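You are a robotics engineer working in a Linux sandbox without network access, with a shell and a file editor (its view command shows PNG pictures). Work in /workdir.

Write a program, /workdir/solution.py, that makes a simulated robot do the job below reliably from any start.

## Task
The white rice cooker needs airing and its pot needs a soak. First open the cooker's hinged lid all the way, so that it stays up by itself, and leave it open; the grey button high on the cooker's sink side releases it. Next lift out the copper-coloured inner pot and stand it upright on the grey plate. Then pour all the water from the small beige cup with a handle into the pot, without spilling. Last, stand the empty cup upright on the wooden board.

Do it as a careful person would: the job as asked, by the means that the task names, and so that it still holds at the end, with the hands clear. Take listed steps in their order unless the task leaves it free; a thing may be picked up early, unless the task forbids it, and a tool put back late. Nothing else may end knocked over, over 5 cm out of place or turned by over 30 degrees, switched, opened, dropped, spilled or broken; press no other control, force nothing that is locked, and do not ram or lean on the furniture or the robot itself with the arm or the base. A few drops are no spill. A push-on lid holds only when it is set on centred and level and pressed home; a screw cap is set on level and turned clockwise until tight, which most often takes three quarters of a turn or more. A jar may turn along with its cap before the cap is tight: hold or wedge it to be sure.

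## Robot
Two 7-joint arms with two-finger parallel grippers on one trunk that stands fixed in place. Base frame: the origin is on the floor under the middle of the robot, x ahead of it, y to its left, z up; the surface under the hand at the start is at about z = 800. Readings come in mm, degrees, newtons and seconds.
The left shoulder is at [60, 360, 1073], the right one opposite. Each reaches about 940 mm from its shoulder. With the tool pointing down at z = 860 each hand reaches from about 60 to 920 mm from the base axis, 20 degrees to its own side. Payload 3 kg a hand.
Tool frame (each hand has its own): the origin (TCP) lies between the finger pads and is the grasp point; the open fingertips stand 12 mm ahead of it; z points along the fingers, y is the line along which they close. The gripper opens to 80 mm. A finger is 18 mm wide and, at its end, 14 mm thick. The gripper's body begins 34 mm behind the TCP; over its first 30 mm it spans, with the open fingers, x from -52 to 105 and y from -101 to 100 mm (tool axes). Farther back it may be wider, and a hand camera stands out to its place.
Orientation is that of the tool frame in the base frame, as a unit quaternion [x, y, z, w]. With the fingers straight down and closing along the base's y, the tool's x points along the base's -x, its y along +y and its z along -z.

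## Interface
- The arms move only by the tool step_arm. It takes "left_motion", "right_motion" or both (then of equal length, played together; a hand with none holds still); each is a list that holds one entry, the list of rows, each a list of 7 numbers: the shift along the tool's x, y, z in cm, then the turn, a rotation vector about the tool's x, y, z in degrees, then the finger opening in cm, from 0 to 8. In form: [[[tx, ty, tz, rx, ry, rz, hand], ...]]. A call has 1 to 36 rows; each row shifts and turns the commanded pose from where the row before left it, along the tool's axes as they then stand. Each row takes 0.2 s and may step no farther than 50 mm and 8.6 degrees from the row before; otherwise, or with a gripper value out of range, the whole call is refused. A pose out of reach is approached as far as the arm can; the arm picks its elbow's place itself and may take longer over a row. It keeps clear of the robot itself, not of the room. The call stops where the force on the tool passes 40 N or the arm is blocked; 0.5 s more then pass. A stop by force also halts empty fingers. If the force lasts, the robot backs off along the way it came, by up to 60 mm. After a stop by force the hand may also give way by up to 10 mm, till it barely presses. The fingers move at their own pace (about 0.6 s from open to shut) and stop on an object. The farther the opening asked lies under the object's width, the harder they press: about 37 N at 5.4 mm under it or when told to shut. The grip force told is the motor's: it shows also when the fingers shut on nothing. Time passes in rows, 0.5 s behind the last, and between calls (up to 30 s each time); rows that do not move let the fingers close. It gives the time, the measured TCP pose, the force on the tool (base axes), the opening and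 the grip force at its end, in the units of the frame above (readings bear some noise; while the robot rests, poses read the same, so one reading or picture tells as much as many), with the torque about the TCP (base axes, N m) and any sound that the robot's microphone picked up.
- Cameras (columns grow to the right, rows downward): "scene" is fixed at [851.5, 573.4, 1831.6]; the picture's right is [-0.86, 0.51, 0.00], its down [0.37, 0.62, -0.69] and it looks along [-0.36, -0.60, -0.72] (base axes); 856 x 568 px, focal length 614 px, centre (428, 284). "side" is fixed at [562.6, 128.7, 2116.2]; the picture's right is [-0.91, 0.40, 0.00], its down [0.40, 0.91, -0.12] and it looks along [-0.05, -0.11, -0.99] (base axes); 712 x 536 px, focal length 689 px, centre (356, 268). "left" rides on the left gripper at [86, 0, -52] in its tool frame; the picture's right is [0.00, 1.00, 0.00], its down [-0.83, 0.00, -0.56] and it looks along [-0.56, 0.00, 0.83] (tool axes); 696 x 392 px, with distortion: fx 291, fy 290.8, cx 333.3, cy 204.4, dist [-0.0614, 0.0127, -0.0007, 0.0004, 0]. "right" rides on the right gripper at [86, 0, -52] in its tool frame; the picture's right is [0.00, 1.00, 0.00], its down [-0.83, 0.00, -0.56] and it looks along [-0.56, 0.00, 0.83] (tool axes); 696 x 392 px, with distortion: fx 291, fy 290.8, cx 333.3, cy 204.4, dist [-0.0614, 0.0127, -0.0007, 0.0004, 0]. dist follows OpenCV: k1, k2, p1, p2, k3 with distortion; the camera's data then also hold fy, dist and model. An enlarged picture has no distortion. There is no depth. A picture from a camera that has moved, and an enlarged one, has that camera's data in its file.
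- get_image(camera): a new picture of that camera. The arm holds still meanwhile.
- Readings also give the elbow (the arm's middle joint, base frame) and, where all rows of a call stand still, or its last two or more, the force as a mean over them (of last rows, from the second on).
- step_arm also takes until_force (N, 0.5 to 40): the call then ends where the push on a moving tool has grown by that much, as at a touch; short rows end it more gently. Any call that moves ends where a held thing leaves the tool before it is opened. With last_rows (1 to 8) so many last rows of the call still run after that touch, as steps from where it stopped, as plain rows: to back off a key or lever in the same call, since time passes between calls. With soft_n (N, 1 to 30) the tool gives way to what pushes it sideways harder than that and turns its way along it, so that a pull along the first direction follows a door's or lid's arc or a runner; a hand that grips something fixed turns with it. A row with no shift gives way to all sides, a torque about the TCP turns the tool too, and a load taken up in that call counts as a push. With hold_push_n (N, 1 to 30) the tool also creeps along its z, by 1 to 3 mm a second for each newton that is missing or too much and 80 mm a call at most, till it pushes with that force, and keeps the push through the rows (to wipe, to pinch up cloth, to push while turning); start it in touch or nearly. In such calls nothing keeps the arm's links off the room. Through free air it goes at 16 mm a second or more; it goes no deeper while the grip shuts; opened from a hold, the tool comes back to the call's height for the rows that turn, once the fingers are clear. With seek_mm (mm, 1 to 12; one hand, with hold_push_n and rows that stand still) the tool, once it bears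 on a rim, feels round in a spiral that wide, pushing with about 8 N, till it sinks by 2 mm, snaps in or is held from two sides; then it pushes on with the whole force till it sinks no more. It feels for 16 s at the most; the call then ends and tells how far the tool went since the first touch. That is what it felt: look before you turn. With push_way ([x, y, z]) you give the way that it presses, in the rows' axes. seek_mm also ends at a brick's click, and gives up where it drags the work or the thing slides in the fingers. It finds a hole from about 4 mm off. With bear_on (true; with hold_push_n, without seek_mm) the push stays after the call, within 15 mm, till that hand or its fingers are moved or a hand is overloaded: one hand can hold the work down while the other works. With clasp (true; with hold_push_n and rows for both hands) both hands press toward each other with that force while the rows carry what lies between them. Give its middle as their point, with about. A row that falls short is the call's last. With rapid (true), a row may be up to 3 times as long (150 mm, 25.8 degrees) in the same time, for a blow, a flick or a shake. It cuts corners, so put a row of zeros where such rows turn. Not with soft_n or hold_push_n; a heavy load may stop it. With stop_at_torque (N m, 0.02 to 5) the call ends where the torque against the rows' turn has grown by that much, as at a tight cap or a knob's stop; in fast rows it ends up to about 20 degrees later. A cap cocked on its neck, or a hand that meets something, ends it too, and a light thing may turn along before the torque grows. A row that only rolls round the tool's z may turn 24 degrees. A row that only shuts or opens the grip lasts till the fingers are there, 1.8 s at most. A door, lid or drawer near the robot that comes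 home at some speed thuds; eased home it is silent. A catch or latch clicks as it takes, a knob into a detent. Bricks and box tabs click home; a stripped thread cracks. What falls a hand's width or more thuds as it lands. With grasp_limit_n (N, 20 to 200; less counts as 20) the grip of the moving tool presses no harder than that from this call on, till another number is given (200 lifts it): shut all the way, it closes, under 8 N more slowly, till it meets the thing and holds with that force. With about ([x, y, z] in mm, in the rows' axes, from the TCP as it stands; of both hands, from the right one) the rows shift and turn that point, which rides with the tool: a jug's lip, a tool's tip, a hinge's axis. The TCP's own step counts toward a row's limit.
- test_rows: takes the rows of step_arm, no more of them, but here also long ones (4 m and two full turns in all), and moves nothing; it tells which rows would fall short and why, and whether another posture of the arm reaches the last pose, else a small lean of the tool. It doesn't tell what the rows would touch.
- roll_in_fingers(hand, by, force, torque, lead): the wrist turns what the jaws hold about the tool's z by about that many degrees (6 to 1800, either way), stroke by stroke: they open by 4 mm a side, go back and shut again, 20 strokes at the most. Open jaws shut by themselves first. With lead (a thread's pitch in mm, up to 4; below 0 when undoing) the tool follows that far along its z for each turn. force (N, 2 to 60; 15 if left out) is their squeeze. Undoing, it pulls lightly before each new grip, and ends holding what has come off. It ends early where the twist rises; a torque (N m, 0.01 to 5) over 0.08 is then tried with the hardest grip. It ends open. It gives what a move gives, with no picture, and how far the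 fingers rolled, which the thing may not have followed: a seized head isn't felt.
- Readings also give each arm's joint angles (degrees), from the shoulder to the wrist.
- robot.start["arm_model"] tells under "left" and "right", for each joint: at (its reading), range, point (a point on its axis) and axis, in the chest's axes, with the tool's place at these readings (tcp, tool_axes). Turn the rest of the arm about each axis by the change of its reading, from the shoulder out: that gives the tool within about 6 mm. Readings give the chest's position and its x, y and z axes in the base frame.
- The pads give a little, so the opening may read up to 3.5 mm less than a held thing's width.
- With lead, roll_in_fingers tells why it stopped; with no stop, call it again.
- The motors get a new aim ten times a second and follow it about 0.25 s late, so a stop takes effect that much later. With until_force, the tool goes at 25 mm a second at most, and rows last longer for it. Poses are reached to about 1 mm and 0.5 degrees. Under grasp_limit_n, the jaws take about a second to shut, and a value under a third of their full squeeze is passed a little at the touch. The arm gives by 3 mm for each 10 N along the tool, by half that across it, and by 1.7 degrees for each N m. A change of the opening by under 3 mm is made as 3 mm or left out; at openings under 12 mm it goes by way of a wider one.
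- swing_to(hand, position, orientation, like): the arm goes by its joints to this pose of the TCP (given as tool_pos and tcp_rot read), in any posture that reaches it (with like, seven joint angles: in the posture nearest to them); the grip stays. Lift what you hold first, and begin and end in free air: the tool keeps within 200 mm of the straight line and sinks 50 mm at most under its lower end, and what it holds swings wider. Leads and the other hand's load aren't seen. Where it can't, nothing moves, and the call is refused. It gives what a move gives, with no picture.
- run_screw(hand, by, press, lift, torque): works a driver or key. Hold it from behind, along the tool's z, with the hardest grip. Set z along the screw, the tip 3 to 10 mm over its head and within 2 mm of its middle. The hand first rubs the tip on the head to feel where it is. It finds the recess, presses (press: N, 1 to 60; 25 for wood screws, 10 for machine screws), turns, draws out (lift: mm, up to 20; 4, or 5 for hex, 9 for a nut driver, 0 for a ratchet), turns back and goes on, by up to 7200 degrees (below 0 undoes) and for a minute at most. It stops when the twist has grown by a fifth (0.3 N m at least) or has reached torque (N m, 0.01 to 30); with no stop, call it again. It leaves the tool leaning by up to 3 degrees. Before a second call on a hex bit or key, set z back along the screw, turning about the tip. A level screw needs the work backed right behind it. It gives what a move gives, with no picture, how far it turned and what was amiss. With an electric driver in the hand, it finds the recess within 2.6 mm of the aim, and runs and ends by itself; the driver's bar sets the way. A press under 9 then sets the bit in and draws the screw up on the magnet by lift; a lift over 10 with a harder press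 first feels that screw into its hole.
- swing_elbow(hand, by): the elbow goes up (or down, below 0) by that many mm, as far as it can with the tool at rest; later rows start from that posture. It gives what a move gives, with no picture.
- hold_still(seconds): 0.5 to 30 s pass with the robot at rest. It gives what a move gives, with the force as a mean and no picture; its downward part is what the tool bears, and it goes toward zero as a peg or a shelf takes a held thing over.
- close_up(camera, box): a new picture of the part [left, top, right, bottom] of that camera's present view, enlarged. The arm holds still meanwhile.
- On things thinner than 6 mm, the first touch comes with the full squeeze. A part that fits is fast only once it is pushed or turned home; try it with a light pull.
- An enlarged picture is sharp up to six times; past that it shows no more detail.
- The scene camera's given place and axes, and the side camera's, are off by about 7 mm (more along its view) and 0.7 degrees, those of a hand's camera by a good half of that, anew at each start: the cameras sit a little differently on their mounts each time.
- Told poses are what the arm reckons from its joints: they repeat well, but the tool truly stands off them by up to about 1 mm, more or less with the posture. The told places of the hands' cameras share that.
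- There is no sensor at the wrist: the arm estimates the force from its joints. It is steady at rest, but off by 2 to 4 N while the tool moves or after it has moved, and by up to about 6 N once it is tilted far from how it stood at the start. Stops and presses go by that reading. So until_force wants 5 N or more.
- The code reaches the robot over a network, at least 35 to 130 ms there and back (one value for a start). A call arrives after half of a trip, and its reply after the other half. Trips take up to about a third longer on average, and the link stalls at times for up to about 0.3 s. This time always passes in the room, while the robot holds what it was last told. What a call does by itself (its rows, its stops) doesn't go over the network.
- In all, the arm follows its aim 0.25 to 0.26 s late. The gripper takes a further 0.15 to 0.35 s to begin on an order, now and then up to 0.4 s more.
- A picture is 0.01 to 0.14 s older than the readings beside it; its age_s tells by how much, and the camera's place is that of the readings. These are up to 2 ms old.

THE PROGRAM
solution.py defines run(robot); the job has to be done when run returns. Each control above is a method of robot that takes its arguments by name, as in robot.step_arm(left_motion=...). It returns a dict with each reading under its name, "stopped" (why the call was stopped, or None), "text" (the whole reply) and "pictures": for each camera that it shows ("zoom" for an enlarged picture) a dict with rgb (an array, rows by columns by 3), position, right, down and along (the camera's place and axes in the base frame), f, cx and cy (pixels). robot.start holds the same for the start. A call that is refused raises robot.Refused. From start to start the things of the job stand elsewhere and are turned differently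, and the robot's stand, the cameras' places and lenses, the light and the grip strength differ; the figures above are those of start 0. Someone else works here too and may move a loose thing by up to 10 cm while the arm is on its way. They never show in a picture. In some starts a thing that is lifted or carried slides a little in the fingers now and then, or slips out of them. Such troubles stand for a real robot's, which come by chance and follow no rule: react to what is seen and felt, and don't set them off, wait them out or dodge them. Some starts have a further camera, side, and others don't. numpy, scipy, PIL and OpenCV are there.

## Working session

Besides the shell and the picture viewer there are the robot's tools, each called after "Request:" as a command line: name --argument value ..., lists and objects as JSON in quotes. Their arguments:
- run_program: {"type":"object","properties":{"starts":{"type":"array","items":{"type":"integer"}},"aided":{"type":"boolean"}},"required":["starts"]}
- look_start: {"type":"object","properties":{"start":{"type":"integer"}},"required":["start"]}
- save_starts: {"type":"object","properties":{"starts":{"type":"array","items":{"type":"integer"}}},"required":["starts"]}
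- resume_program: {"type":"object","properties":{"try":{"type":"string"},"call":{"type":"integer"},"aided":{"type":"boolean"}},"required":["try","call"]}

Start 0 reads:
time: 0.0
left_tool_pos: [372.5, 173.2, 1431.0]
left_tcp_rot: [0.0, 1.0, 0.0, 0.0]
left_wrist_force: [0.0, 0.0, 0.0]
left_moment: [0.0, 0.0, 0.0]
left_gripper_width: 80.0
left_grip_force: 0.1
left_joint angles: [16.4, -21.2, 9.4, 85.2, 3.8, 115.7, 26.9]
left_elbow: [18.9, 358.1, 1397.1]
right_tool_pos: [390.0, -130.3, 1429.4]
right_tcp_rot: [0.0, 1.0, 0.0, 0.0]
right_wrist_force: [0.0, 0.0, 0.0]
right_moment: [0.0, 0.0, 0.0]
right_gripper_width: 80.0
right_grip_force: 0.0
right_joint angles: [26.2, -14.6, 6.4, 79.6, 1.8, 115.0, 33.2]
right_elbow: [55.2, -352.1, 1399.0]
chest position: [0.0, 0.1, 1073.1]
chest axes: [[1.0, -0.0002, 0.0], [0.0002, 1.0, 0.0], [0.0, 0.0, 1.0]]
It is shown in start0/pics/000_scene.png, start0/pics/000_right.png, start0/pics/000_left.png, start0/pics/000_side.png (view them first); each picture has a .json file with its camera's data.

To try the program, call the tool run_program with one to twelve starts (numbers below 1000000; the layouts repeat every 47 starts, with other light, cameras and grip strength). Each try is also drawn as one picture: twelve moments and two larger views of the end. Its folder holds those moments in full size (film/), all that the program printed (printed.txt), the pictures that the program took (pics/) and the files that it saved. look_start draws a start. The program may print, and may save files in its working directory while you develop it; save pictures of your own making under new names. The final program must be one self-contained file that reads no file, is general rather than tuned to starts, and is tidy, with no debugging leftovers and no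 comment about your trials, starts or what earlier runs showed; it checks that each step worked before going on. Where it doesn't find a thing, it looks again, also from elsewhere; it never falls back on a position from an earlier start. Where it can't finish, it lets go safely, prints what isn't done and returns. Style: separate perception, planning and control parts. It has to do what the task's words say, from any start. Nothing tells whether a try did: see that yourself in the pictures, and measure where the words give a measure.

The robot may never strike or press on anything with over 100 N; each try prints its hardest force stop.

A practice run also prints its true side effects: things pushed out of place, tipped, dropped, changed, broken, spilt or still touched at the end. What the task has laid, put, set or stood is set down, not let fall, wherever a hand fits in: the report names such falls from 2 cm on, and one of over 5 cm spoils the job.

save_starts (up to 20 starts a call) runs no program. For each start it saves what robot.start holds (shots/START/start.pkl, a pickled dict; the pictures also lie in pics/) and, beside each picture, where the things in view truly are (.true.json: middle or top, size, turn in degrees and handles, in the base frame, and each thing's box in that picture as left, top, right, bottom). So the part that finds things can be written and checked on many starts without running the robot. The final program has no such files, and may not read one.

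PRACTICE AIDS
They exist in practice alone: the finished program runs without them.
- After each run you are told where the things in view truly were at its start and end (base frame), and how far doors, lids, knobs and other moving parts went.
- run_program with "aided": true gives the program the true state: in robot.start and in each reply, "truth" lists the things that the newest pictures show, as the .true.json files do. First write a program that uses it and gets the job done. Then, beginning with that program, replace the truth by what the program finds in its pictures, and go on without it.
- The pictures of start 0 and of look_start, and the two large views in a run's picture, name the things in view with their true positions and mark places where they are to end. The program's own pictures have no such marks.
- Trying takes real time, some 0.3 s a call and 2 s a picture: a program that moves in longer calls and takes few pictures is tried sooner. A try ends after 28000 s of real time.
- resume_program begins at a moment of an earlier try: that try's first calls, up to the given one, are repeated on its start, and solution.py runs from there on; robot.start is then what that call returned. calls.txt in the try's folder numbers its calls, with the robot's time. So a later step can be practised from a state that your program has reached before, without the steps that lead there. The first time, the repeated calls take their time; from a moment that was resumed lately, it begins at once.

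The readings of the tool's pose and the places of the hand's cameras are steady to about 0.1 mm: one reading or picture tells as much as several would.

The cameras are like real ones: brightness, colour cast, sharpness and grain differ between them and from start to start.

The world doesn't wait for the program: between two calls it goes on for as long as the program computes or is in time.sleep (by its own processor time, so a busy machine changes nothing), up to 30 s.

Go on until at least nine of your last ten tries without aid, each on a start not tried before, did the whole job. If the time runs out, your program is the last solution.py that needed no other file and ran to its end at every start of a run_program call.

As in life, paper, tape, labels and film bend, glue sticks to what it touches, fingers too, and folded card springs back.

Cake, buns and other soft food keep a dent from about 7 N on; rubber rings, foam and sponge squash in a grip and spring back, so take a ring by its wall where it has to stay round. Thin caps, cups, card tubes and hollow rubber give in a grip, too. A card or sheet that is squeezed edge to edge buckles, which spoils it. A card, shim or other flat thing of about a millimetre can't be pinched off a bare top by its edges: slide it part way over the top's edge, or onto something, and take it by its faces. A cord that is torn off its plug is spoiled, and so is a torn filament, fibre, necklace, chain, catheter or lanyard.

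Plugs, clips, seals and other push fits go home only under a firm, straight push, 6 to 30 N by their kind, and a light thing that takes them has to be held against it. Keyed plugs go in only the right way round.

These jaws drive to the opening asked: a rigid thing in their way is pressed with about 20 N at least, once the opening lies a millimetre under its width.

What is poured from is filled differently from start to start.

```bash
cd /workdir; ls -laR . | head -50; cat start0/pics/*.json; nproc; free -g; python3 -c "import cv2, numpy, scipy; print(cv2.__version__, numpy.__version__, scipy.__version__)"; python3 --version
```

```text
.:
total 16
drwxr-xr-x  4 agent agent 4096 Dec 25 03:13 .
drwxr-xr-x 22 root  root  4096 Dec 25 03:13 ..
drwxr-xr-x  2 agent agent 4096 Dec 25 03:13 pics
drwxr-xr-x  3 agent agent 4096 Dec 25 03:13 start0

./pics:
total 8
drwxr-xr-x 2 agent agent 4096 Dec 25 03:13 .
drwxr-xr-x 4 agent agent 4096 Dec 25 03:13 ..

./start0:
total 12
drwxr-xr-x 3 agent agent 4096 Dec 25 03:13 .
drwxr-xr-x 4 agent agent 4096 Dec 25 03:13 ..
drwxr-xr-x 2 agent agent 4096 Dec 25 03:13 pics

./start0/pics:
total 1964
drwxr-xr-x 2 agent agent   4096 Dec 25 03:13 .
drwxr-xr-x 3 agent agent   4096 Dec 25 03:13 ..
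-rw-r--r-- 1 agent agent    272 Jan  1  1970 000_left.json
-rw-r--r-- 1 agent agent 369595 Jan  1  1970 000_left.png
-rw-r--r-- 1 agent agent    274 Jan  1  1970 000_right.json
-rw-r--r-- 1 agent agent 390108 Jan  1  1970 000_right.png
-rw-r--r-- 1 agent agent    196 Jan  1  1970 000_scene.json
-rw-r--r-- 1 agent agent 647622 Jan  1  1970 000_scene.png
-rw-r--r-- 1 agent agent    196 Jan  1  1970 000_side.json
-rw-r--r-- 1 agent agent 566171 Jan  1  1970 000_side.png
{"position": [286.7, 173.0, 1482.9], "right": [0.0006, 1.0, 0.0005], "down": [0.8267, -0.0008, 0.5627], "along": [0.5627, 0.0001, -0.8267], "f": 291.0, "cx": 333.3, "cy": 204.4, "fy": 290.8, "dist": [-0.0614, 0.0127, -0.0007, 0.0004, 0], "model": "radial", "age_s": 0.028}{"position": [302.5, -130.6, 1481.8], "right": [0.0015, 1.0, 0.0008], "down": [0.8273, -0.0017, 0.5617], "along": [0.5617, -0.0002, -0.8273], "f": 291.0, "cx": 333.3, "cy": 204.4, "fy": 290.8, "dist": [-0.0614, 0.0127, -0.0007, 0.0004, 0], "model": "radial", "age_s": 0.019}{"position": [851.5, 573.4, 1831.6], "right": [-0.8591, 0.5117, 0.0], "down": [0.3684, 0.6185, -0.6941], "along": [-0.3552, -0.5963, -0.7199], "f": 613.7, "cx": 428.0, "cy": 284.0, "age_s": 0.042}{"position": [562.6, 128.7, 2116.2], "right": [-0.9146, 0.4043, 0.0], "down": [0.4012, 0.9076, -0.1241], "along": [-0.0502, -0.1135, -0.9923], "f": 689.3, "cx": 356.0, "cy": 268.0, "age_s": 0.029}2
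               total        used        free      shared  buff/cache   available
Mem:               3           0           3           0           0           3
Swap:              0           0           0
4.12.0 2.3.5 1.16.1
Python 3.13.15
```

View /workdir/start0/pics/000_scene.png

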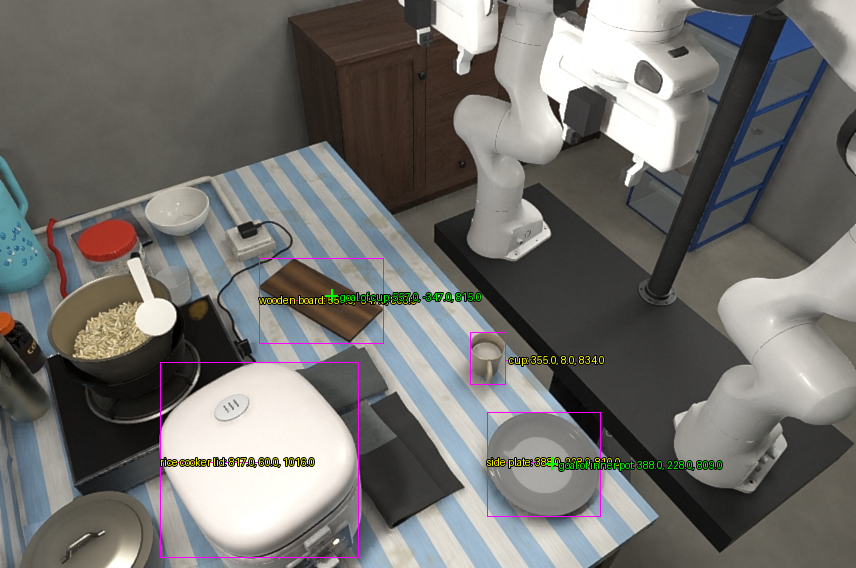

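View /workdir/start0/pics/000_side.png

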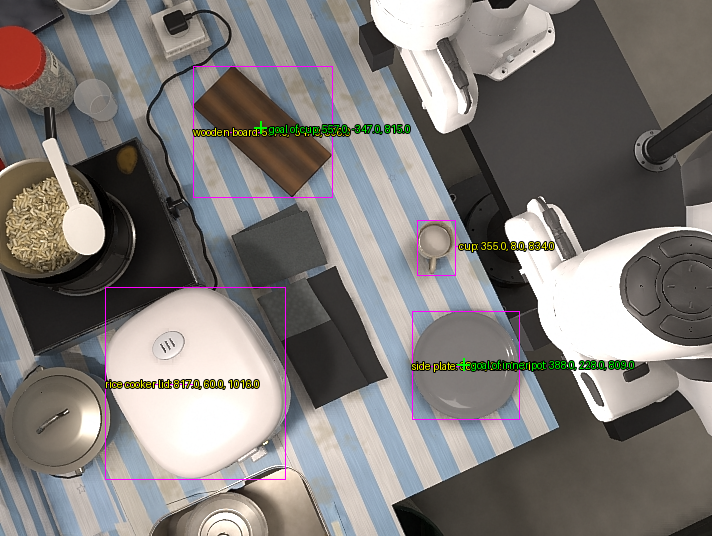

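View /workdir/start0/pics/000_left.png

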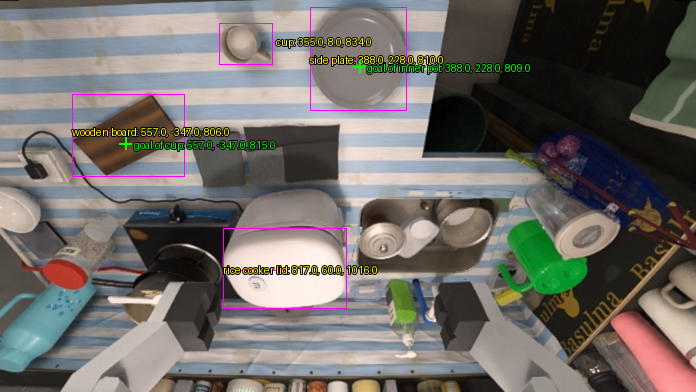

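View /workdir/start0/pics/000_right.png

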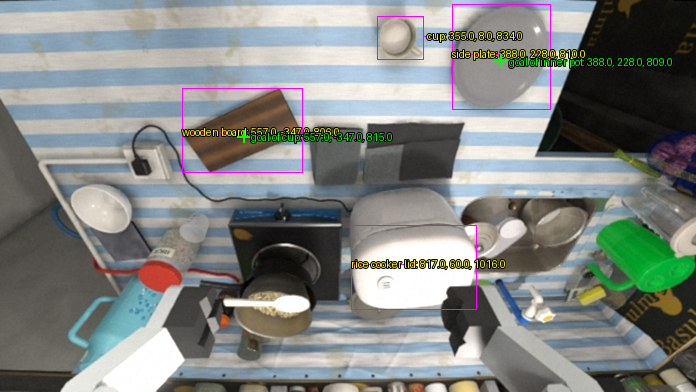

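Request:
save_starts --starts '[0,1,2,3,4,5,6,7,8,9,10,11,12,13,14,15,16,17,18,19]'

```text
shots/0: start.pkl, pics/000_scene.true.json, pics/000_right.true.json, pics/000_left.true.json, pics/000_side.true.json
shots/1: start.pkl, pics/000_scene.true.json, pics/000_right.true.json, pics/000_left.true.json, pics/000_side.true.json
shots/2: start.pkl, pics/000_scene.true.json, pics/000_right.true.json, pics/000_left.true.json, pics/000_side.true.json
shots/3: start.pkl, pics/000_scene.true.json, pics/000_right.true.json, pics/000_left.true.json, pics/000_side.true.json
shots/4: start.pkl, pics/000_scene.true.json, pics/000_right.true.json, pics/000_left.true.json, pics/000_side.true.json
shots/5: start.pkl, pics/000_scene.true.json, pics/000_right.true.json, pics/000_left.true.json, pics/000_side.true.json
shots/6: start.pkl, pics/000_scene.true.json, pics/000_right.true.json, pics/000_left.true.json, pics/000_side.true.json
shots/7: start.pkl, pics/000_scene.true.json, pics/000_right.true.json, pics/000_left.true.json, pics/000_side.true.json
shots/8: start.pkl, pics/000_scene.true.json, pics/000_right.true.json, pics/000_left.true.json, pics/000_side.true.json
shots/9: start.pkl, pics/000_scene.true.json, pics/000_right.true.json, pics/000_left.true.json, pics/000_side.true.json
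shots/10: start.pkl, pics/000_scene.true.json, pics/000_right.true.json, pics/000_left.true.json, pics/000_side.true.json
shots/11: start.pkl, pics/000_scene.true.json, pics/000_right.true.json, pics/000_left.true.json, pics/000_side.true.json
shots/12: start.pkl, pics/000_scene.true.json, pics/000_right.true.json, pics/000_left.true.json, pics/000_side.true.json
shots/13: start.pkl, pics/000_scene.true.json, pics/000_right.true.json, pics/000_left.true.json, pics/000_side.true.json
shots/14: start.pkl, pics/000_scene.true.json, pics/000_right.true.json, pics/000_left.true.json, pics/000_side.true.json
shots/15: start.pkl, pics/000_scene.true.json, pics/000_right.true.json, pics/000_left.true.json, pics/000_side.true.json
shots/16: start.pkl, pics/000_scene.true.json, pics/000_right.true.json, pics/000_left.true.json, pics/000_side.true.json
shots/17: start.pkl, pics/000_scene.true.json, pics/000_right.true.json, pics/000_left.true.json, pics/000_side.true.json
shots/18: start.pkl, pics/000_scene.true.json, pics/000_right.true.json, pics/000_left.true.json, pics/000_side.true.json
shots/19: start.pkl, pics/000_scene.true.json, pics/000_right.true.json, pics/000_left.true.json, pics/000_side.true.json
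```

```bash
cd /workdir; ls -R shots/0; for f in shots/0/pics/*.true.json; do echo $f; cat $f; echo; done; python3 -c "
import pickle, pprint
d=pickle.load(open('shots/0/start.pkl','rb'))
for k,v in d.items():
    if k=='pictures':
        for c,p in v.items():
            print(c,{kk:(vv if kk!='rgb' else vv.shape) for kk,vv in p.items()})
    else:
        print(k); pprint.pprint(v,width=200)
"
```

```text
shots/0:
pics
start.pkl

shots/0/pics:
000_left.json
000_left.png
000_left.true.json
000_right.json
000_right.png
000_right.true.json
000_scene.json
000_scene.png
000_scene.true.json
000_side.json
000_side.png
000_side.true.json
shots/0/pics/000_left.true.json
{"time_s": 0.0, "things": [{"name": "rice cooker lid", "centre": [817.0, 60.0, 1016.0], "handles": [[796.0, 196.0, 1016.0]], "moves": "turns", "axis": [0.99, 0.16, 0.0], "pivot": [837.0, -67.0, 991.0], "now": 1.5, "shut_open": [0.0, 86.0], "box": [223, 228, 346, 308]}, {"name": "side plate", "centre": [388.0, 228.0, 810.0], "size": [200.0, 197.0, 20.0], "yaw": -68.0, "tilt": 0, "foot_top_z": [800.0, 820.0], "box": [310, 7, 406, 110]}, {"name": "cup", "centre": [355.0, 8.0, 834.0], "size": [100.0, 70.0, 68.0], "yaw": 60.0, "tilt": 0, "foot_top_z": [800.0, 868.0], "box": [219, 23, 272, 64]}, {"name": "wooden board", "centre": [557.0, -347.0, 806.0], "size": [270.0, 115.0, 12.0], "yaw": 113.0, "tilt": 0, "foot_top_z": [800.0, 812.0], "box": [72, 94, 184, 176]}]}
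shots/0/pics/000_right.true.json
{"time_s": 0.0, "things": [{"name": "rice cooker lid", "centre": [817.0, 60.0, 1016.0], "handles": [[796.0, 196.0, 1016.0]], "moves": "turns", "axis": [0.99, 0.16, 0.0], "pivot": [837.0, -67.0, 991.0], "now": 1.5, "shut_open": [0.0, 86.0], "box": [351, 225, 476, 309]}, {"name": "side plate", "centre": [388.0, 228.0, 810.0], "size": [200.0, 197.0, 20.0], "yaw": -68.0, "tilt": 0, "foot_top_z": [800.0, 820.0], "box": [452, 4, 550, 109]}, {"name": "cup", "centre": [355.0, 8.0, 834.0], "size": [100.0, 70.0, 68.0], "yaw": 60.0, "tilt": 0, "foot_top_z": [800.0, 868.0], "box": [377, 16, 423, 59]}, {"name": "wooden board", "centre": [557.0, -347.0, 806.0], "size": [270.0, 115.0, 12.0], "yaw": 113.0, "tilt": 0, "foot_top_z": [800.0, 812.0], "box": [182, 88, 302, 172]}]}
shots/0/pics/000_scene.true.json
{"time_s": 0.0, "things": [{"name": "rice cooker lid", "centre": [817.0, 60.0, 1016.0], "handles": [[796.0, 196.0, 1016.0]], "moves": "turns", "axis": [0.99, 0.16, 0.0], "pivot": [837.0, -67.0, 991.0], "now": 1.5, "shut_open": [0.0, 86.0], "box": [160, 362, 358, 557]}, {"name": "side plate", "centre": [388.0, 228.0, 810.0], "size": [200.0, 197.0, 20.0], "yaw": -68.0, "tilt": 0, "foot_top_z": [800.0, 820.0], "box": [487, 412, 600, 516]}, {"name": "cup", "centre": [355.0, 8.0, 834.0], "size": [100.0, 70.0, 68.0], "yaw": 60.0, "tilt": 0, "foot_top_z": [800.0, 868.0], "box": [470, 332, 505, 384]}, {"name": "wooden board", "centre": [557.0, -347.0, 806.0], "size": [270.0, 115.0, 12.0], "yaw": 113.0, "tilt": 0, "foot_top_z": [800.0, 812.0], "box": [259, 258, 383, 343]}]}
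shots/0/pics/000_side.true.json
{"time_s": 0.0, "things": [{"name": "rice cooker lid", "centre": [817.0, 60.0, 1016.0], "handles": [[796.0, 196.0, 1016.0]], "moves": "turns", "axis": [0.99, 0.16, 0.0], "pivot": [837.0, -67.0, 991.0], "now": 1.5, "shut_open": [0.0, 86.0], "box": [105, 287, 285, 479]}, {"name": "side plate", "centre": [388.0, 228.0, 810.0], "size": [200.0, 197.0, 20.0], "yaw": -68.0, "tilt": 0, "foot_top_z": [800.0, 820.0], "box": [412, 311, 519, 419]}, {"name": "cup", "centre": [355.0, 8.0, 834.0], "size": [100.0, 70.0, 68.0], "yaw": 60.0, "tilt": 0, "foot_top_z": [800.0, 868.0], "box": [417, 220, 455, 275]}, {"name": "wooden board", "centre": [557.0, -347.0, 806.0], "size": [270.0, 115.0, 12.0], "yaw": 113.0, "tilt": 0, "foot_top_z": [800.0, 812.0], "box": [193, 66, 332, 197]}]}
stopped
None
text
('time: 0.0\n'
 'left_tool_pos: [372.5, 173.2, 1431.0]\n'
 'left_tcp_rot: [0.0, 1.0, 0.0, 0.0]\n'
 'left_wrist_force: [0.0, 0.0, 0.0]\n'
 'left_moment: [0.0, 0.0, 0.0]\n'
 'left_gripper_width: 80.0\n'
 'left_grip_force: 0.1\n'
 'left_joint angles: [16.4, -21.2, 9.4, 85.2, 3.8, 115.7, 26.9]\n'
 'left_elbow: [18.9, 358.1, 1397.1]\n'
 'right_tool_pos: [390.0, -130.3, 1429.4]\n'
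 'right_tcp_rot: [0.0, 1.0, 0.0, 0.0]\n'
 'right_wrist_force: [0.0, 0.0, 0.0]\n'
 'right_moment: [0.0, 0.0, 0.0]\n'
 'right_gripper_width: 80.0\n'
 'right_grip_force: 0.0\n'
 'right_joint angles: [26.2, -14.6, 6.4, 79.6, 1.8, 115.0, 33.2]\n'
 'right_elbow: [55.2, -352.1, 1399.0]\n'
 'chest position: [0.0, 0.1, 1073.1]\n'
 'chest axes: [[1.0, -0.0002, 0.0], [0.0002, 1.0, 0.0], [0.0, 0.0, 1.0]]')
time
0.0
left_tool_pos
[372.5, 173.2, 1431.0]
left_tcp_rot
[0.0, 1.0, 0.0, 0.0]
left_wrist_force
[0.0, 0.0, 0.0]
left_moment
[0.0, 0.0, 0.0]
left_gripper_width
80.0
left_grip_force
0.1
left_joint angles
[16.4, -21.2, 9.4, 85.2, 3.8, 115.7, 26.9]
left_elbow
[18.9, 358.1, 1397.1]
right_tool_pos
[390.0, -130.3, 1429.4]
right_tcp_rot
[0.0, 1.0, 0.0, 0.0]
right_wrist_force
[0.0, 0.0, 0.0]
right_moment
[0.0, 0.0, 0.0]
right_gripper_width
80.0
right_grip_force
0.0
right_joint angles
[26.2, -14.6, 6.4, 79.6, 1.8, 115.0, 33.2]
right_elbow
[55.2, -352.1, 1399.0]
chest position
[0.0, 0.1, 1073.1]
chest axes
[[1.0, -0.0002, 0.0], [0.0002, 1.0, 0.0], [0.0, 0.0, 1.0]]
scene {'position': array([ 851.5,  573.4, 1831.6]), 'right': array([-0.8591,  0.5117,  0.    ]), 'down': array([ 0.3684,  0.6185, -0.6941]), 'along': array([-0.3552, -0.5963, -0.7199]), 'f': 613.7, 'cx': 428.0, 'cy': 284.0, 'age_s': 0.042, 'rgb': (568, 856, 3)}
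right {'position': array([ 302.5, -130.6, 1481.8]), 'right': array([1.5e-03, 1.0e+00, 8.0e-04]), 'down': array([ 0.8273, -0.0017,  0.5617]), 'along': array([ 5.617e-01, -2.000e-04, -8.273e-01]), 'f': 291.0, 'cx': 333.3, 'cy': 204.4, 'fy': 290.8, 'dist': array([-0.0614,  0.0127, -0.0007,  0.0004,  0.    ]), 'model': 'radial', 'age_s': 0.019, 'rgb': (392, 696, 3)}
left {'position': array([ 286.7,  173. , 1482.9]), 'right': array([6.e-04, 1.e+00, 5.e-04]), 'down': array([ 8.267e-01, -8.000e-04,  5.627e-01]), 'along': array([ 5.627e-01,  1.000e-04, -8.267e-01]), 'f': 291.0, 'cx': 333.3, 'cy': 204.4, 'fy': 290.8, 'dist': array([-0.0614,  0.0127, -0.0007,  0.0004,  0.    ]), 'model': 'radial', 'age_s': 0.028, 'rgb': (392, 696, 3)}
side {'position': array([ 562.6,  128.7, 2116.2]), 'right': array([-0.9146,  0.4043,  0.    ]), 'down': array([ 0.4012,  0.9076, -0.1241]), 'along': array([-0.0502, -0.1135, -0.9923]), 'f': 689.3, 'cx': 356.0, 'cy': 268.0, 'age_s': 0.029, 'rgb': (536, 712, 3)}
arm_model
{'left': {'at': [16.39, -21.2, 9.44, 85.19, 3.77, 115.66, 26.86],
          'axis': [[0.0, 0.0, -1.0], [0.2822, 0.9593, 0.0], [0.3469, -0.102, -0.9324], [0.425, 0.9032, 0.0593], [-0.8041, 0.4068, -0.4335], [0.4515, 0.8923, 0.0], [-0.0005, 0.0002, 1.0]],
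          'point': [[60.0, 360.0, 0.0], [60.0, 360.0, 0.0], [-49.6, 392.2, 294.6], [19.4, 357.9, 324.0], [293.8, 212.9, 564.7], [293.8, 212.9, 564.7], [372.4, 173.2, 457.8]],
          'range': [[-164.0, 164.0], [-99.0, 99.0], [-164.0, 164.0], [6.0, 174.0], [-164.0, 164.0], [-33.0, 179.0], [-209.0, 119.0]],
          'slides': [False, False, False, False, False, False, False],
          'tcp': [372.5, 173.1, 357.8],
          'tool_axes': [[-1.0, -0.0004, -0.0005], [-0.0004, 1.0, -0.0002], [0.0005, -0.0002, -1.0]]},
 'right': {'at': [26.17, -14.64, 6.44, 79.56, 1.82, 115.01, 33.2],
           'axis': [[0.0, 0.0, 1.0], [-0.441, 0.8975, 0.0], [-0.2268, -0.1114, 0.9675], [-0.5357, 0.844, -0.0284], [0.7588, 0.4958, 0.4223], [-0.5472, 0.837, 0.0005], [-0.0007, 0.0001, -1.0]],
           'point': [[60.0, -360.0, 0.0], [60.0, -360.0, 0.0], [-11.7, -395.2, 305.7], [55.4, -351.9, 326.5], [316.3, -178.4, 563.4], [316.3, -178.4, 563.4], [389.8, -130.3, 456.3]],
           'range': [[-164.0, 164.0], [-99.0, 99.0], [-164.0, 164.0], [6.0, 174.0], [-164.0, 164.0], [-33.0, 179.0], [-209.0, 119.0]],
           'slides': [False, False, False, False, False, False, False],
           'tcp': [389.8, -130.2, 356.3],
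           'tool_axes': [[-1.0, 0.0005, 0.0007], [0.0005, 1.0, 0.0001], [-0.0007, 0.0001, -1.0]]}}
```

```bash
cd /workdir; mkdir -p dev out; cat > dev/summ.py <<'E'
import pickle, json, glob, sys, numpy as np
for s in sorted(int(p.split('/')[1]) for p in glob.glob('shots/*')):
    d=pickle.load(open(f'shots/{s}/start.pkl','rb'))
    th={}
    for f in glob.glob(f'shots/{s}/pics/*.true.json'):
        for t in json.load(open(f))['things']: th[t['name']]=t
    l=th.get('rice cooker lid');p=th.get('side plate');c=th.get('cup');b=th.get('wooden board')
    print(s,list(d['pictures']),d['left_tool_pos'],d['right_tool_pos'],d['chest position'])
    print('    lid',l['centre'],l['handles'],l['axis'],l['pivot'],l['now'],l['shut_open'])
    print('    plate',p['centre'],p['size'],'cup',c['centre'],c['size'],c['yaw'],'board',b['centre'],b['size'],b['yaw'], set(th)-{'rice cooker lid','side plate','cup','wooden board'})
E
python3 dev/summ.py
cat > dev/mont.py <<'E'
import sys, cv2, numpy as np
def mont(files,out,cols=3,w=640):
    ims=[cv2.imread(f) if isinstance(f,str) else f for f in files]
    ims=[cv2.resize(i,(w,int(i.shape[0]*w/i.shape[1])),interpolation=cv2.INTER_AREA) for i in ims if i is not None]
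    h=max(i.shape[0] for i in ims)
    rows=(len(ims)+cols-1)//cols
    M=np.zeros((rows*h,cols*w,3),np.uint8)
    for k,i in enumerate(ims):
        M[(k//cols)*h:(k//cols)*h+i.shape[0],(k%cols)*w:(k%cols+1)*w]=i
    cv2.imwrite(out,M)
if __name__=='__main__':
    mont(sys.argv[4:],sys.argv[1],int(sys.argv[2]),int(sys.argv[3]))
E
python3 dev/mont.py out/m1.png 3 640 shots/{1,2,3,4,5,6,7,8,9}/pics/000_scene.png
python3 dev/mont.py out/m2.png 3 640 shots/{1,2,3,4,5,6,7,8,9,10,11,12}/pics/000_left.png
```

```text
0 ['scene', 'right', 'left', 'side'] [372.5, 173.2, 1431.0] [390.0, -130.3, 1429.4] [0.0, 0.1, 1073.1]
    lid [817.0, 60.0, 1016.0] [[796.0, 196.0, 1016.0]] [0.99, 0.16, 0.0] [837.0, -67.0, 991.0] 1.5 [0.0, 86.0]
    plate [388.0, 228.0, 810.0] [200.0, 197.0, 20.0] cup [355.0, 8.0, 834.0] [100.0, 70.0, 68.0] 60.0 board [557.0, -347.0, 806.0] [270.0, 115.0, 12.0] 113.0 set()
1 ['scene', 'right', 'left', 'side'] [310.1, 129.1, 1453.8] [384.3, -143.1, 1414.2] [-0.1, 0.2, 1073.1]
    lid [767.0, 110.0, 1016.0] [[746.0, 246.0, 1016.0]] [0.99, 0.16, 0.0] [787.0, -16.0, 991.0] 1.5 [0.0, 86.0]
    plate [337.0, 160.0, 810.0] [200.0, 197.0, 20.0] cup [362.0, -34.0, 834.0] [100.0, 70.0, 68.0] -7.0 board [485.0, -324.0, 806.0] [270.0, 115.0, 12.0] -12.0 set()
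2 ['scene', 'right', 'left', 'side'] [464.6, 287.5, 1421.9] [383.0, -146.8, 1431.0] [-0.0, 0.0, 1073.0]
    lid [767.0, 110.0, 1016.0] [[746.0, 246.0, 1016.0]] [0.99, 0.16, 0.0] [787.0, -16.0, 991.0] 1.5 [0.0, 86.0]
    plate [321.0, 306.0, 810.0] [200.0, 197.0, 20.0] cup [293.0, -165.0, 834.0] [100.0, 70.0, 68.0] 128.0 board [581.0, -299.0, 806.0] [270.0, 115.0, 12.0] 112.0 set()
3 ['scene', 'right', 'left', 'side'] [406.7, 264.8, 1431.1] [391.8, -122.9, 1424.9] [0.1, -0.0, 1073.0]
    lid [717.0, 110.0, 1016.0] [[696.0, 246.0, 1016.0]] [0.99, 0.16, 0.0] [737.0, -16.0, 991.0] 1.5 [0.0, 86.0]
    plate [296.0, 279.0, 810.0] [200.0, 197.0, 20.0] cup [341.0, 87.0, 834.0] [100.0, 70.0, 68.0] 157.0 board [447.0, -287.0, 806.0] [270.0, 115.0, 12.0] -83.0 set()
4 ['scene', 'right', 'left', 'side'] [375.5, 166.0, 1446.1] [466.8, -132.8, 1384.6] [0.1, 0.0, 1073.0]
    lid [767.0, 110.0, 1016.0] [[746.0, 246.0, 1016.0]] [0.99, 0.16, 0.0] [787.0, -16.0, 991.0] 1.5 [0.0, 86.0]
    plate [333.0, 154.0, 810.0] [200.0, 197.0, 20.0] cup [332.0, -285.0, 834.0] [100.0, 70.0, 68.0] 124.0 board [548.0, -234.0, 806.0] [270.0, 115.0, 12.0] 10.0 set()
5 ['scene', 'right', 'left', 'side'] [412.6, 255.1, 1405.9] [314.3, -118.2, 1474.8] [-0.3, -0.1, 1073.0]
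    lid [767.0, 110.0, 1016.0] [[746.0, 246.0, 1016.0]] [0.99, 0.16, 0.0] [787.0, -17.0, 991.0] 1.5 [0.0, 86.0]
    plate [327.0, 201.0, 810.0] [200.0, 197.0, 20.0] cup [268.0, -155.0, 834.0] [100.0, 70.0, 68.0] -27.0 board [519.0, -241.0, 806.0] [270.0, 115.0, 12.0] 7.0 set()
6 ['scene', 'right', 'left', 'side'] [425.3, 232.5, 1436.3] [308.5, -133.0, 1456.4] [-0.0, -0.1, 1073.0]
    lid [817.0, 110.0, 1016.0] [[796.0, 246.0, 1016.0]] [0.99, 0.16, 0.0] [837.0, -16.0, 991.0] 1.5 [0.0, 86.0]
    plate [380.0, 95.0, 810.0] [200.0, 197.0, 20.0] cup [356.0, -216.0, 834.0] [100.0, 70.0, 68.0] 166.0 board [556.0, -371.0, 806.0] [270.0, 115.0, 12.0] -175.0 set()
7 ['scene', 'right', 'left', 'side'] [354.1, 208.1, 1446.9] [467.0, -131.9, 1364.6] [0.2, -0.1, 1073.1]
    lid [767.0, 110.0, 1016.0] [[746.0, 246.0, 1016.0]] [0.99, 0.16, 0.0] [787.0, -16.0, 991.0] 1.5 [0.0, 86.0]
    plate [350.0, 369.0, 810.0] [200.0, 197.0, 20.0] cup [379.0, -147.0, 834.0] [100.0, 70.0, 68.0] -176.0 board [467.0, -357.0, 809.0] [270.0, 115.0, 12.0] -49.0 set()
8 ['scene', 'right', 'left', 'side'] [497.2, 244.8, 1399.3] [321.3, -98.7, 1465.8] [-0.0, 0.1, 1073.0]
    lid [767.0, 60.0, 1016.0] [[746.0, 196.0, 1016.0]] [0.99, 0.16, 0.0] [787.0, -66.0, 991.0] 1.5 [0.0, 86.0]
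    plate [308.0, 109.0, 810.0] [200.0, 197.0, 20.0] cup [271.0, -107.0, 834.0] [100.0, 70.0, 68.0] 24.0 board [560.0, -392.0, 806.0] [270.0, 115.0, 12.0] -141.0 set()
9 ['scene', 'right', 'left', 'side'] [405.6, 265.7, 1396.6] [327.1, -79.4, 1446.7] [0.0, 0.0, 1073.0]
    lid [767.0, 110.0, 1016.0] [[746.0, 246.0, 1016.0]] [0.99, 0.16, 0.0] [787.0, -17.0, 991.0] 1.5 [0.0, 86.0]
    plate [326.0, 321.0, 810.0] [200.0, 197.0, 20.0] cup [369.0, -77.0, 834.0] [100.0, 70.0, 68.0] -9.0 board [547.0, -323.0, 806.0] [270.0, 115.0, 12.0] 170.0 set()
10 ['scene', 'right', 'left', 'side'] [304.3, 143.1, 1459.2] [305.1, -141.3, 1466.8] [-0.1, 0.2, 1073.0]
    lid [767.0, 110.0, 1016.0] [[746.0, 246.0, 1016.0]] [0.99, 0.16, 0.0] [787.0, -17.0, 991.0] 1.5 [0.0, 86.0]
    plate [355.0, 180.0, 810.0] [200.0, 197.0, 20.0] cup [399.0, -276.0, 834.0] [100.0, 70.0, 68.0] 136.0 board [580.0, -339.0, 809.0] [270.0, 115.0, 12.0] -82.0 set()
11 ['scene', 'right', 'left', 'side'] [370.3, 177.4, 1440.6] [306.2, -137.7, 1461.2] [-0.1, 0.0, 1073.1]
    lid [817.0, 110.0, 1016.0] [[796.0, 246.0, 1016.0]] [0.99, 0.16, 0.0] [837.0, -17.0, 991.0] 1.5 [0.0, 86.0]
    plate [370.0, 92.0, 810.0] [200.0, 197.0, 20.0] cup [349.0, -175.0, 834.0] [100.0, 70.0, 68.0] -52.0 board [598.0, -416.0, 809.0] [270.0, 115.0, 12.0] 2.0 set()
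12 ['scene', 'right', 'left', 'side'] [305.4, 140.5, 1462.7] [459.3, -156.4, 1364.4] [-0.1, -0.1, 1072.9]
    lid [717.0, 110.0, 1016.0] [[696.0, 246.0, 1016.0]] [0.99, 0.16, 0.0] [737.0, -16.0, 991.0] 1.5 [0.0, 86.0]
    plate [295.0, 272.0, 810.0] [200.0, 197.0, 20.0] cup [342.0, -128.0, 834.0] [100.0, 70.0, 68.0] -96.0 board [384.0, -351.0, 806.0] [270.0, 115.0, 12.0] -96.0 {'rice paddle'}
13 ['scene', 'right', 'left', 'side'] [300.1, 151.1, 1492.5] [319.0, -105.7, 1438.3] [0.1, 0.0, 1072.9]
    lid [817.0, 110.0, 1016.0] [[796.0, 246.0, 1016.0]] [0.99, 0.16, 0.0] [837.0, -17.0, 991.0] 1.5 [0.0, 86.0]
    plate [417.0, 312.0, 810.0] [200.0, 197.0, 20.0] cup [333.0, 111.0, 834.0] [100.0, 70.0, 68.0] 65.0 board [592.0, -276.0, 806.0] [270.0, 115.0, 12.0] 43.0 set()
14 ['scene', 'right', 'left', 'side'] [504.1, 214.6, 1364.4] [308.0, -133.5, 1477.0] [0.0, 0.0, 1073.1]
    lid [767.0, 60.0, 1016.0] [[746.0, 196.0, 1016.0]] [0.99, 0.16, 0.0] [787.0, -67.0, 991.0] 1.5 [0.0, 86.0]
    plate [327.0, 28.0, 810.0] [200.0, 197.0, 20.0] cup [329.0, -202.0, 834.0] [100.0, 70.0, 68.0] -15.0 board [437.0, -448.0, 806.0] [270.0, 115.0, 12.0] -120.0 set()
15 ['scene', 'right', 'left', 'side'] [494.1, 257.6, 1396.1] [307.2, -133.8, 1483.2] [0.0, -0.1, 1072.9]
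    lid [817.0, 110.0, 1016.0] [[796.0, 246.0, 1016.0]] [0.99, 0.16, 0.0] [837.0, -17.0, 991.0] 1.5 [0.0, 86.0]
    plate [453.0, 368.0, 810.0] [200.0, 197.0, 20.0] cup [444.0, -293.0, 834.0] [100.0, 70.0, 68.0] 9.0 board [623.0, -293.0, 806.0] [270.0, 115.0, 12.0] -91.0 set()
16 ['scene', 'right', 'left', 'side'] [343.4, 225.1, 1467.7] [404.7, -68.5, 1364.7] [-0.1, 0.0, 1073.0]
    lid [767.0, 160.0, 1016.0] [[746.0, 296.0, 1016.0]] [0.99, 0.16, 0.0] [787.0, 34.0, 991.0] 1.5 [0.0, 86.0]
    plate [334.0, 143.0, 810.0] [200.0, 197.0, 20.0] cup [299.0, -38.0, 834.0] [100.0, 70.0, 68.0] 13.0 board [551.0, -291.0, 809.0] [270.0, 115.0, 12.0] 120.0 set()
17 ['scene', 'right', 'left', 'side'] [440.4, 202.1, 1414.2] [370.7, -176.6, 1456.1] [-0.1, -0.0, 1072.9]
    lid [767.0, 60.0, 1016.0] [[746.0, 196.0, 1016.0]] [0.99, 0.16, 0.0] [787.0, -66.0, 991.0] 1.5 [0.0, 86.0]
    plate [325.0, 154.0, 810.0] [200.0, 197.0, 20.0] cup [322.0, -369.0, 834.0] [100.0, 70.0, 68.0] 71.0 board [551.0, -299.0, 806.0] [270.0, 115.0, 12.0] 164.0 set()
18 ['scene', 'right', 'left', 'side'] [308.9, 131.8, 1453.2] [442.5, -199.1, 1419.6] [0.1, -0.0, 1072.9]
    lid [817.0, 110.0, 1016.0] [[796.0, 246.0, 1016.0]] [0.99, 0.16, 0.0] [837.0, -17.0, 991.0] 1.5 [0.0, 86.0]
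    plate [368.0, 110.0, 810.0] [200.0, 197.0, 20.0] cup [419.0, -122.0, 834.0] [100.0, 70.0, 68.0] -4.0 board [449.0, -340.0, 806.0] [270.0, 115.0, 12.0] -112.0 set()
19 ['scene', 'right', 'left', 'side'] [377.9, 159.7, 1435.1] [387.5, -136.1, 1416.1] [-0.1, 0.0, 1073.0]
    lid [817.0, 110.0, 1016.0] [[796.0, 246.0, 1016.0]] [0.99, 0.16, 0.0] [837.0, -17.0, 991.0] 1.5 [0.0, 86.0]
    plate [369.0, 145.0, 810.0] [200.0, 197.0, 20.0] cup [371.0, -232.0, 834.0] [100.0, 70.0, 68.0] 72.0 board [612.0, -353.0, 809.0] [270.0, 115.0, 12.0] -91.0 set()
```

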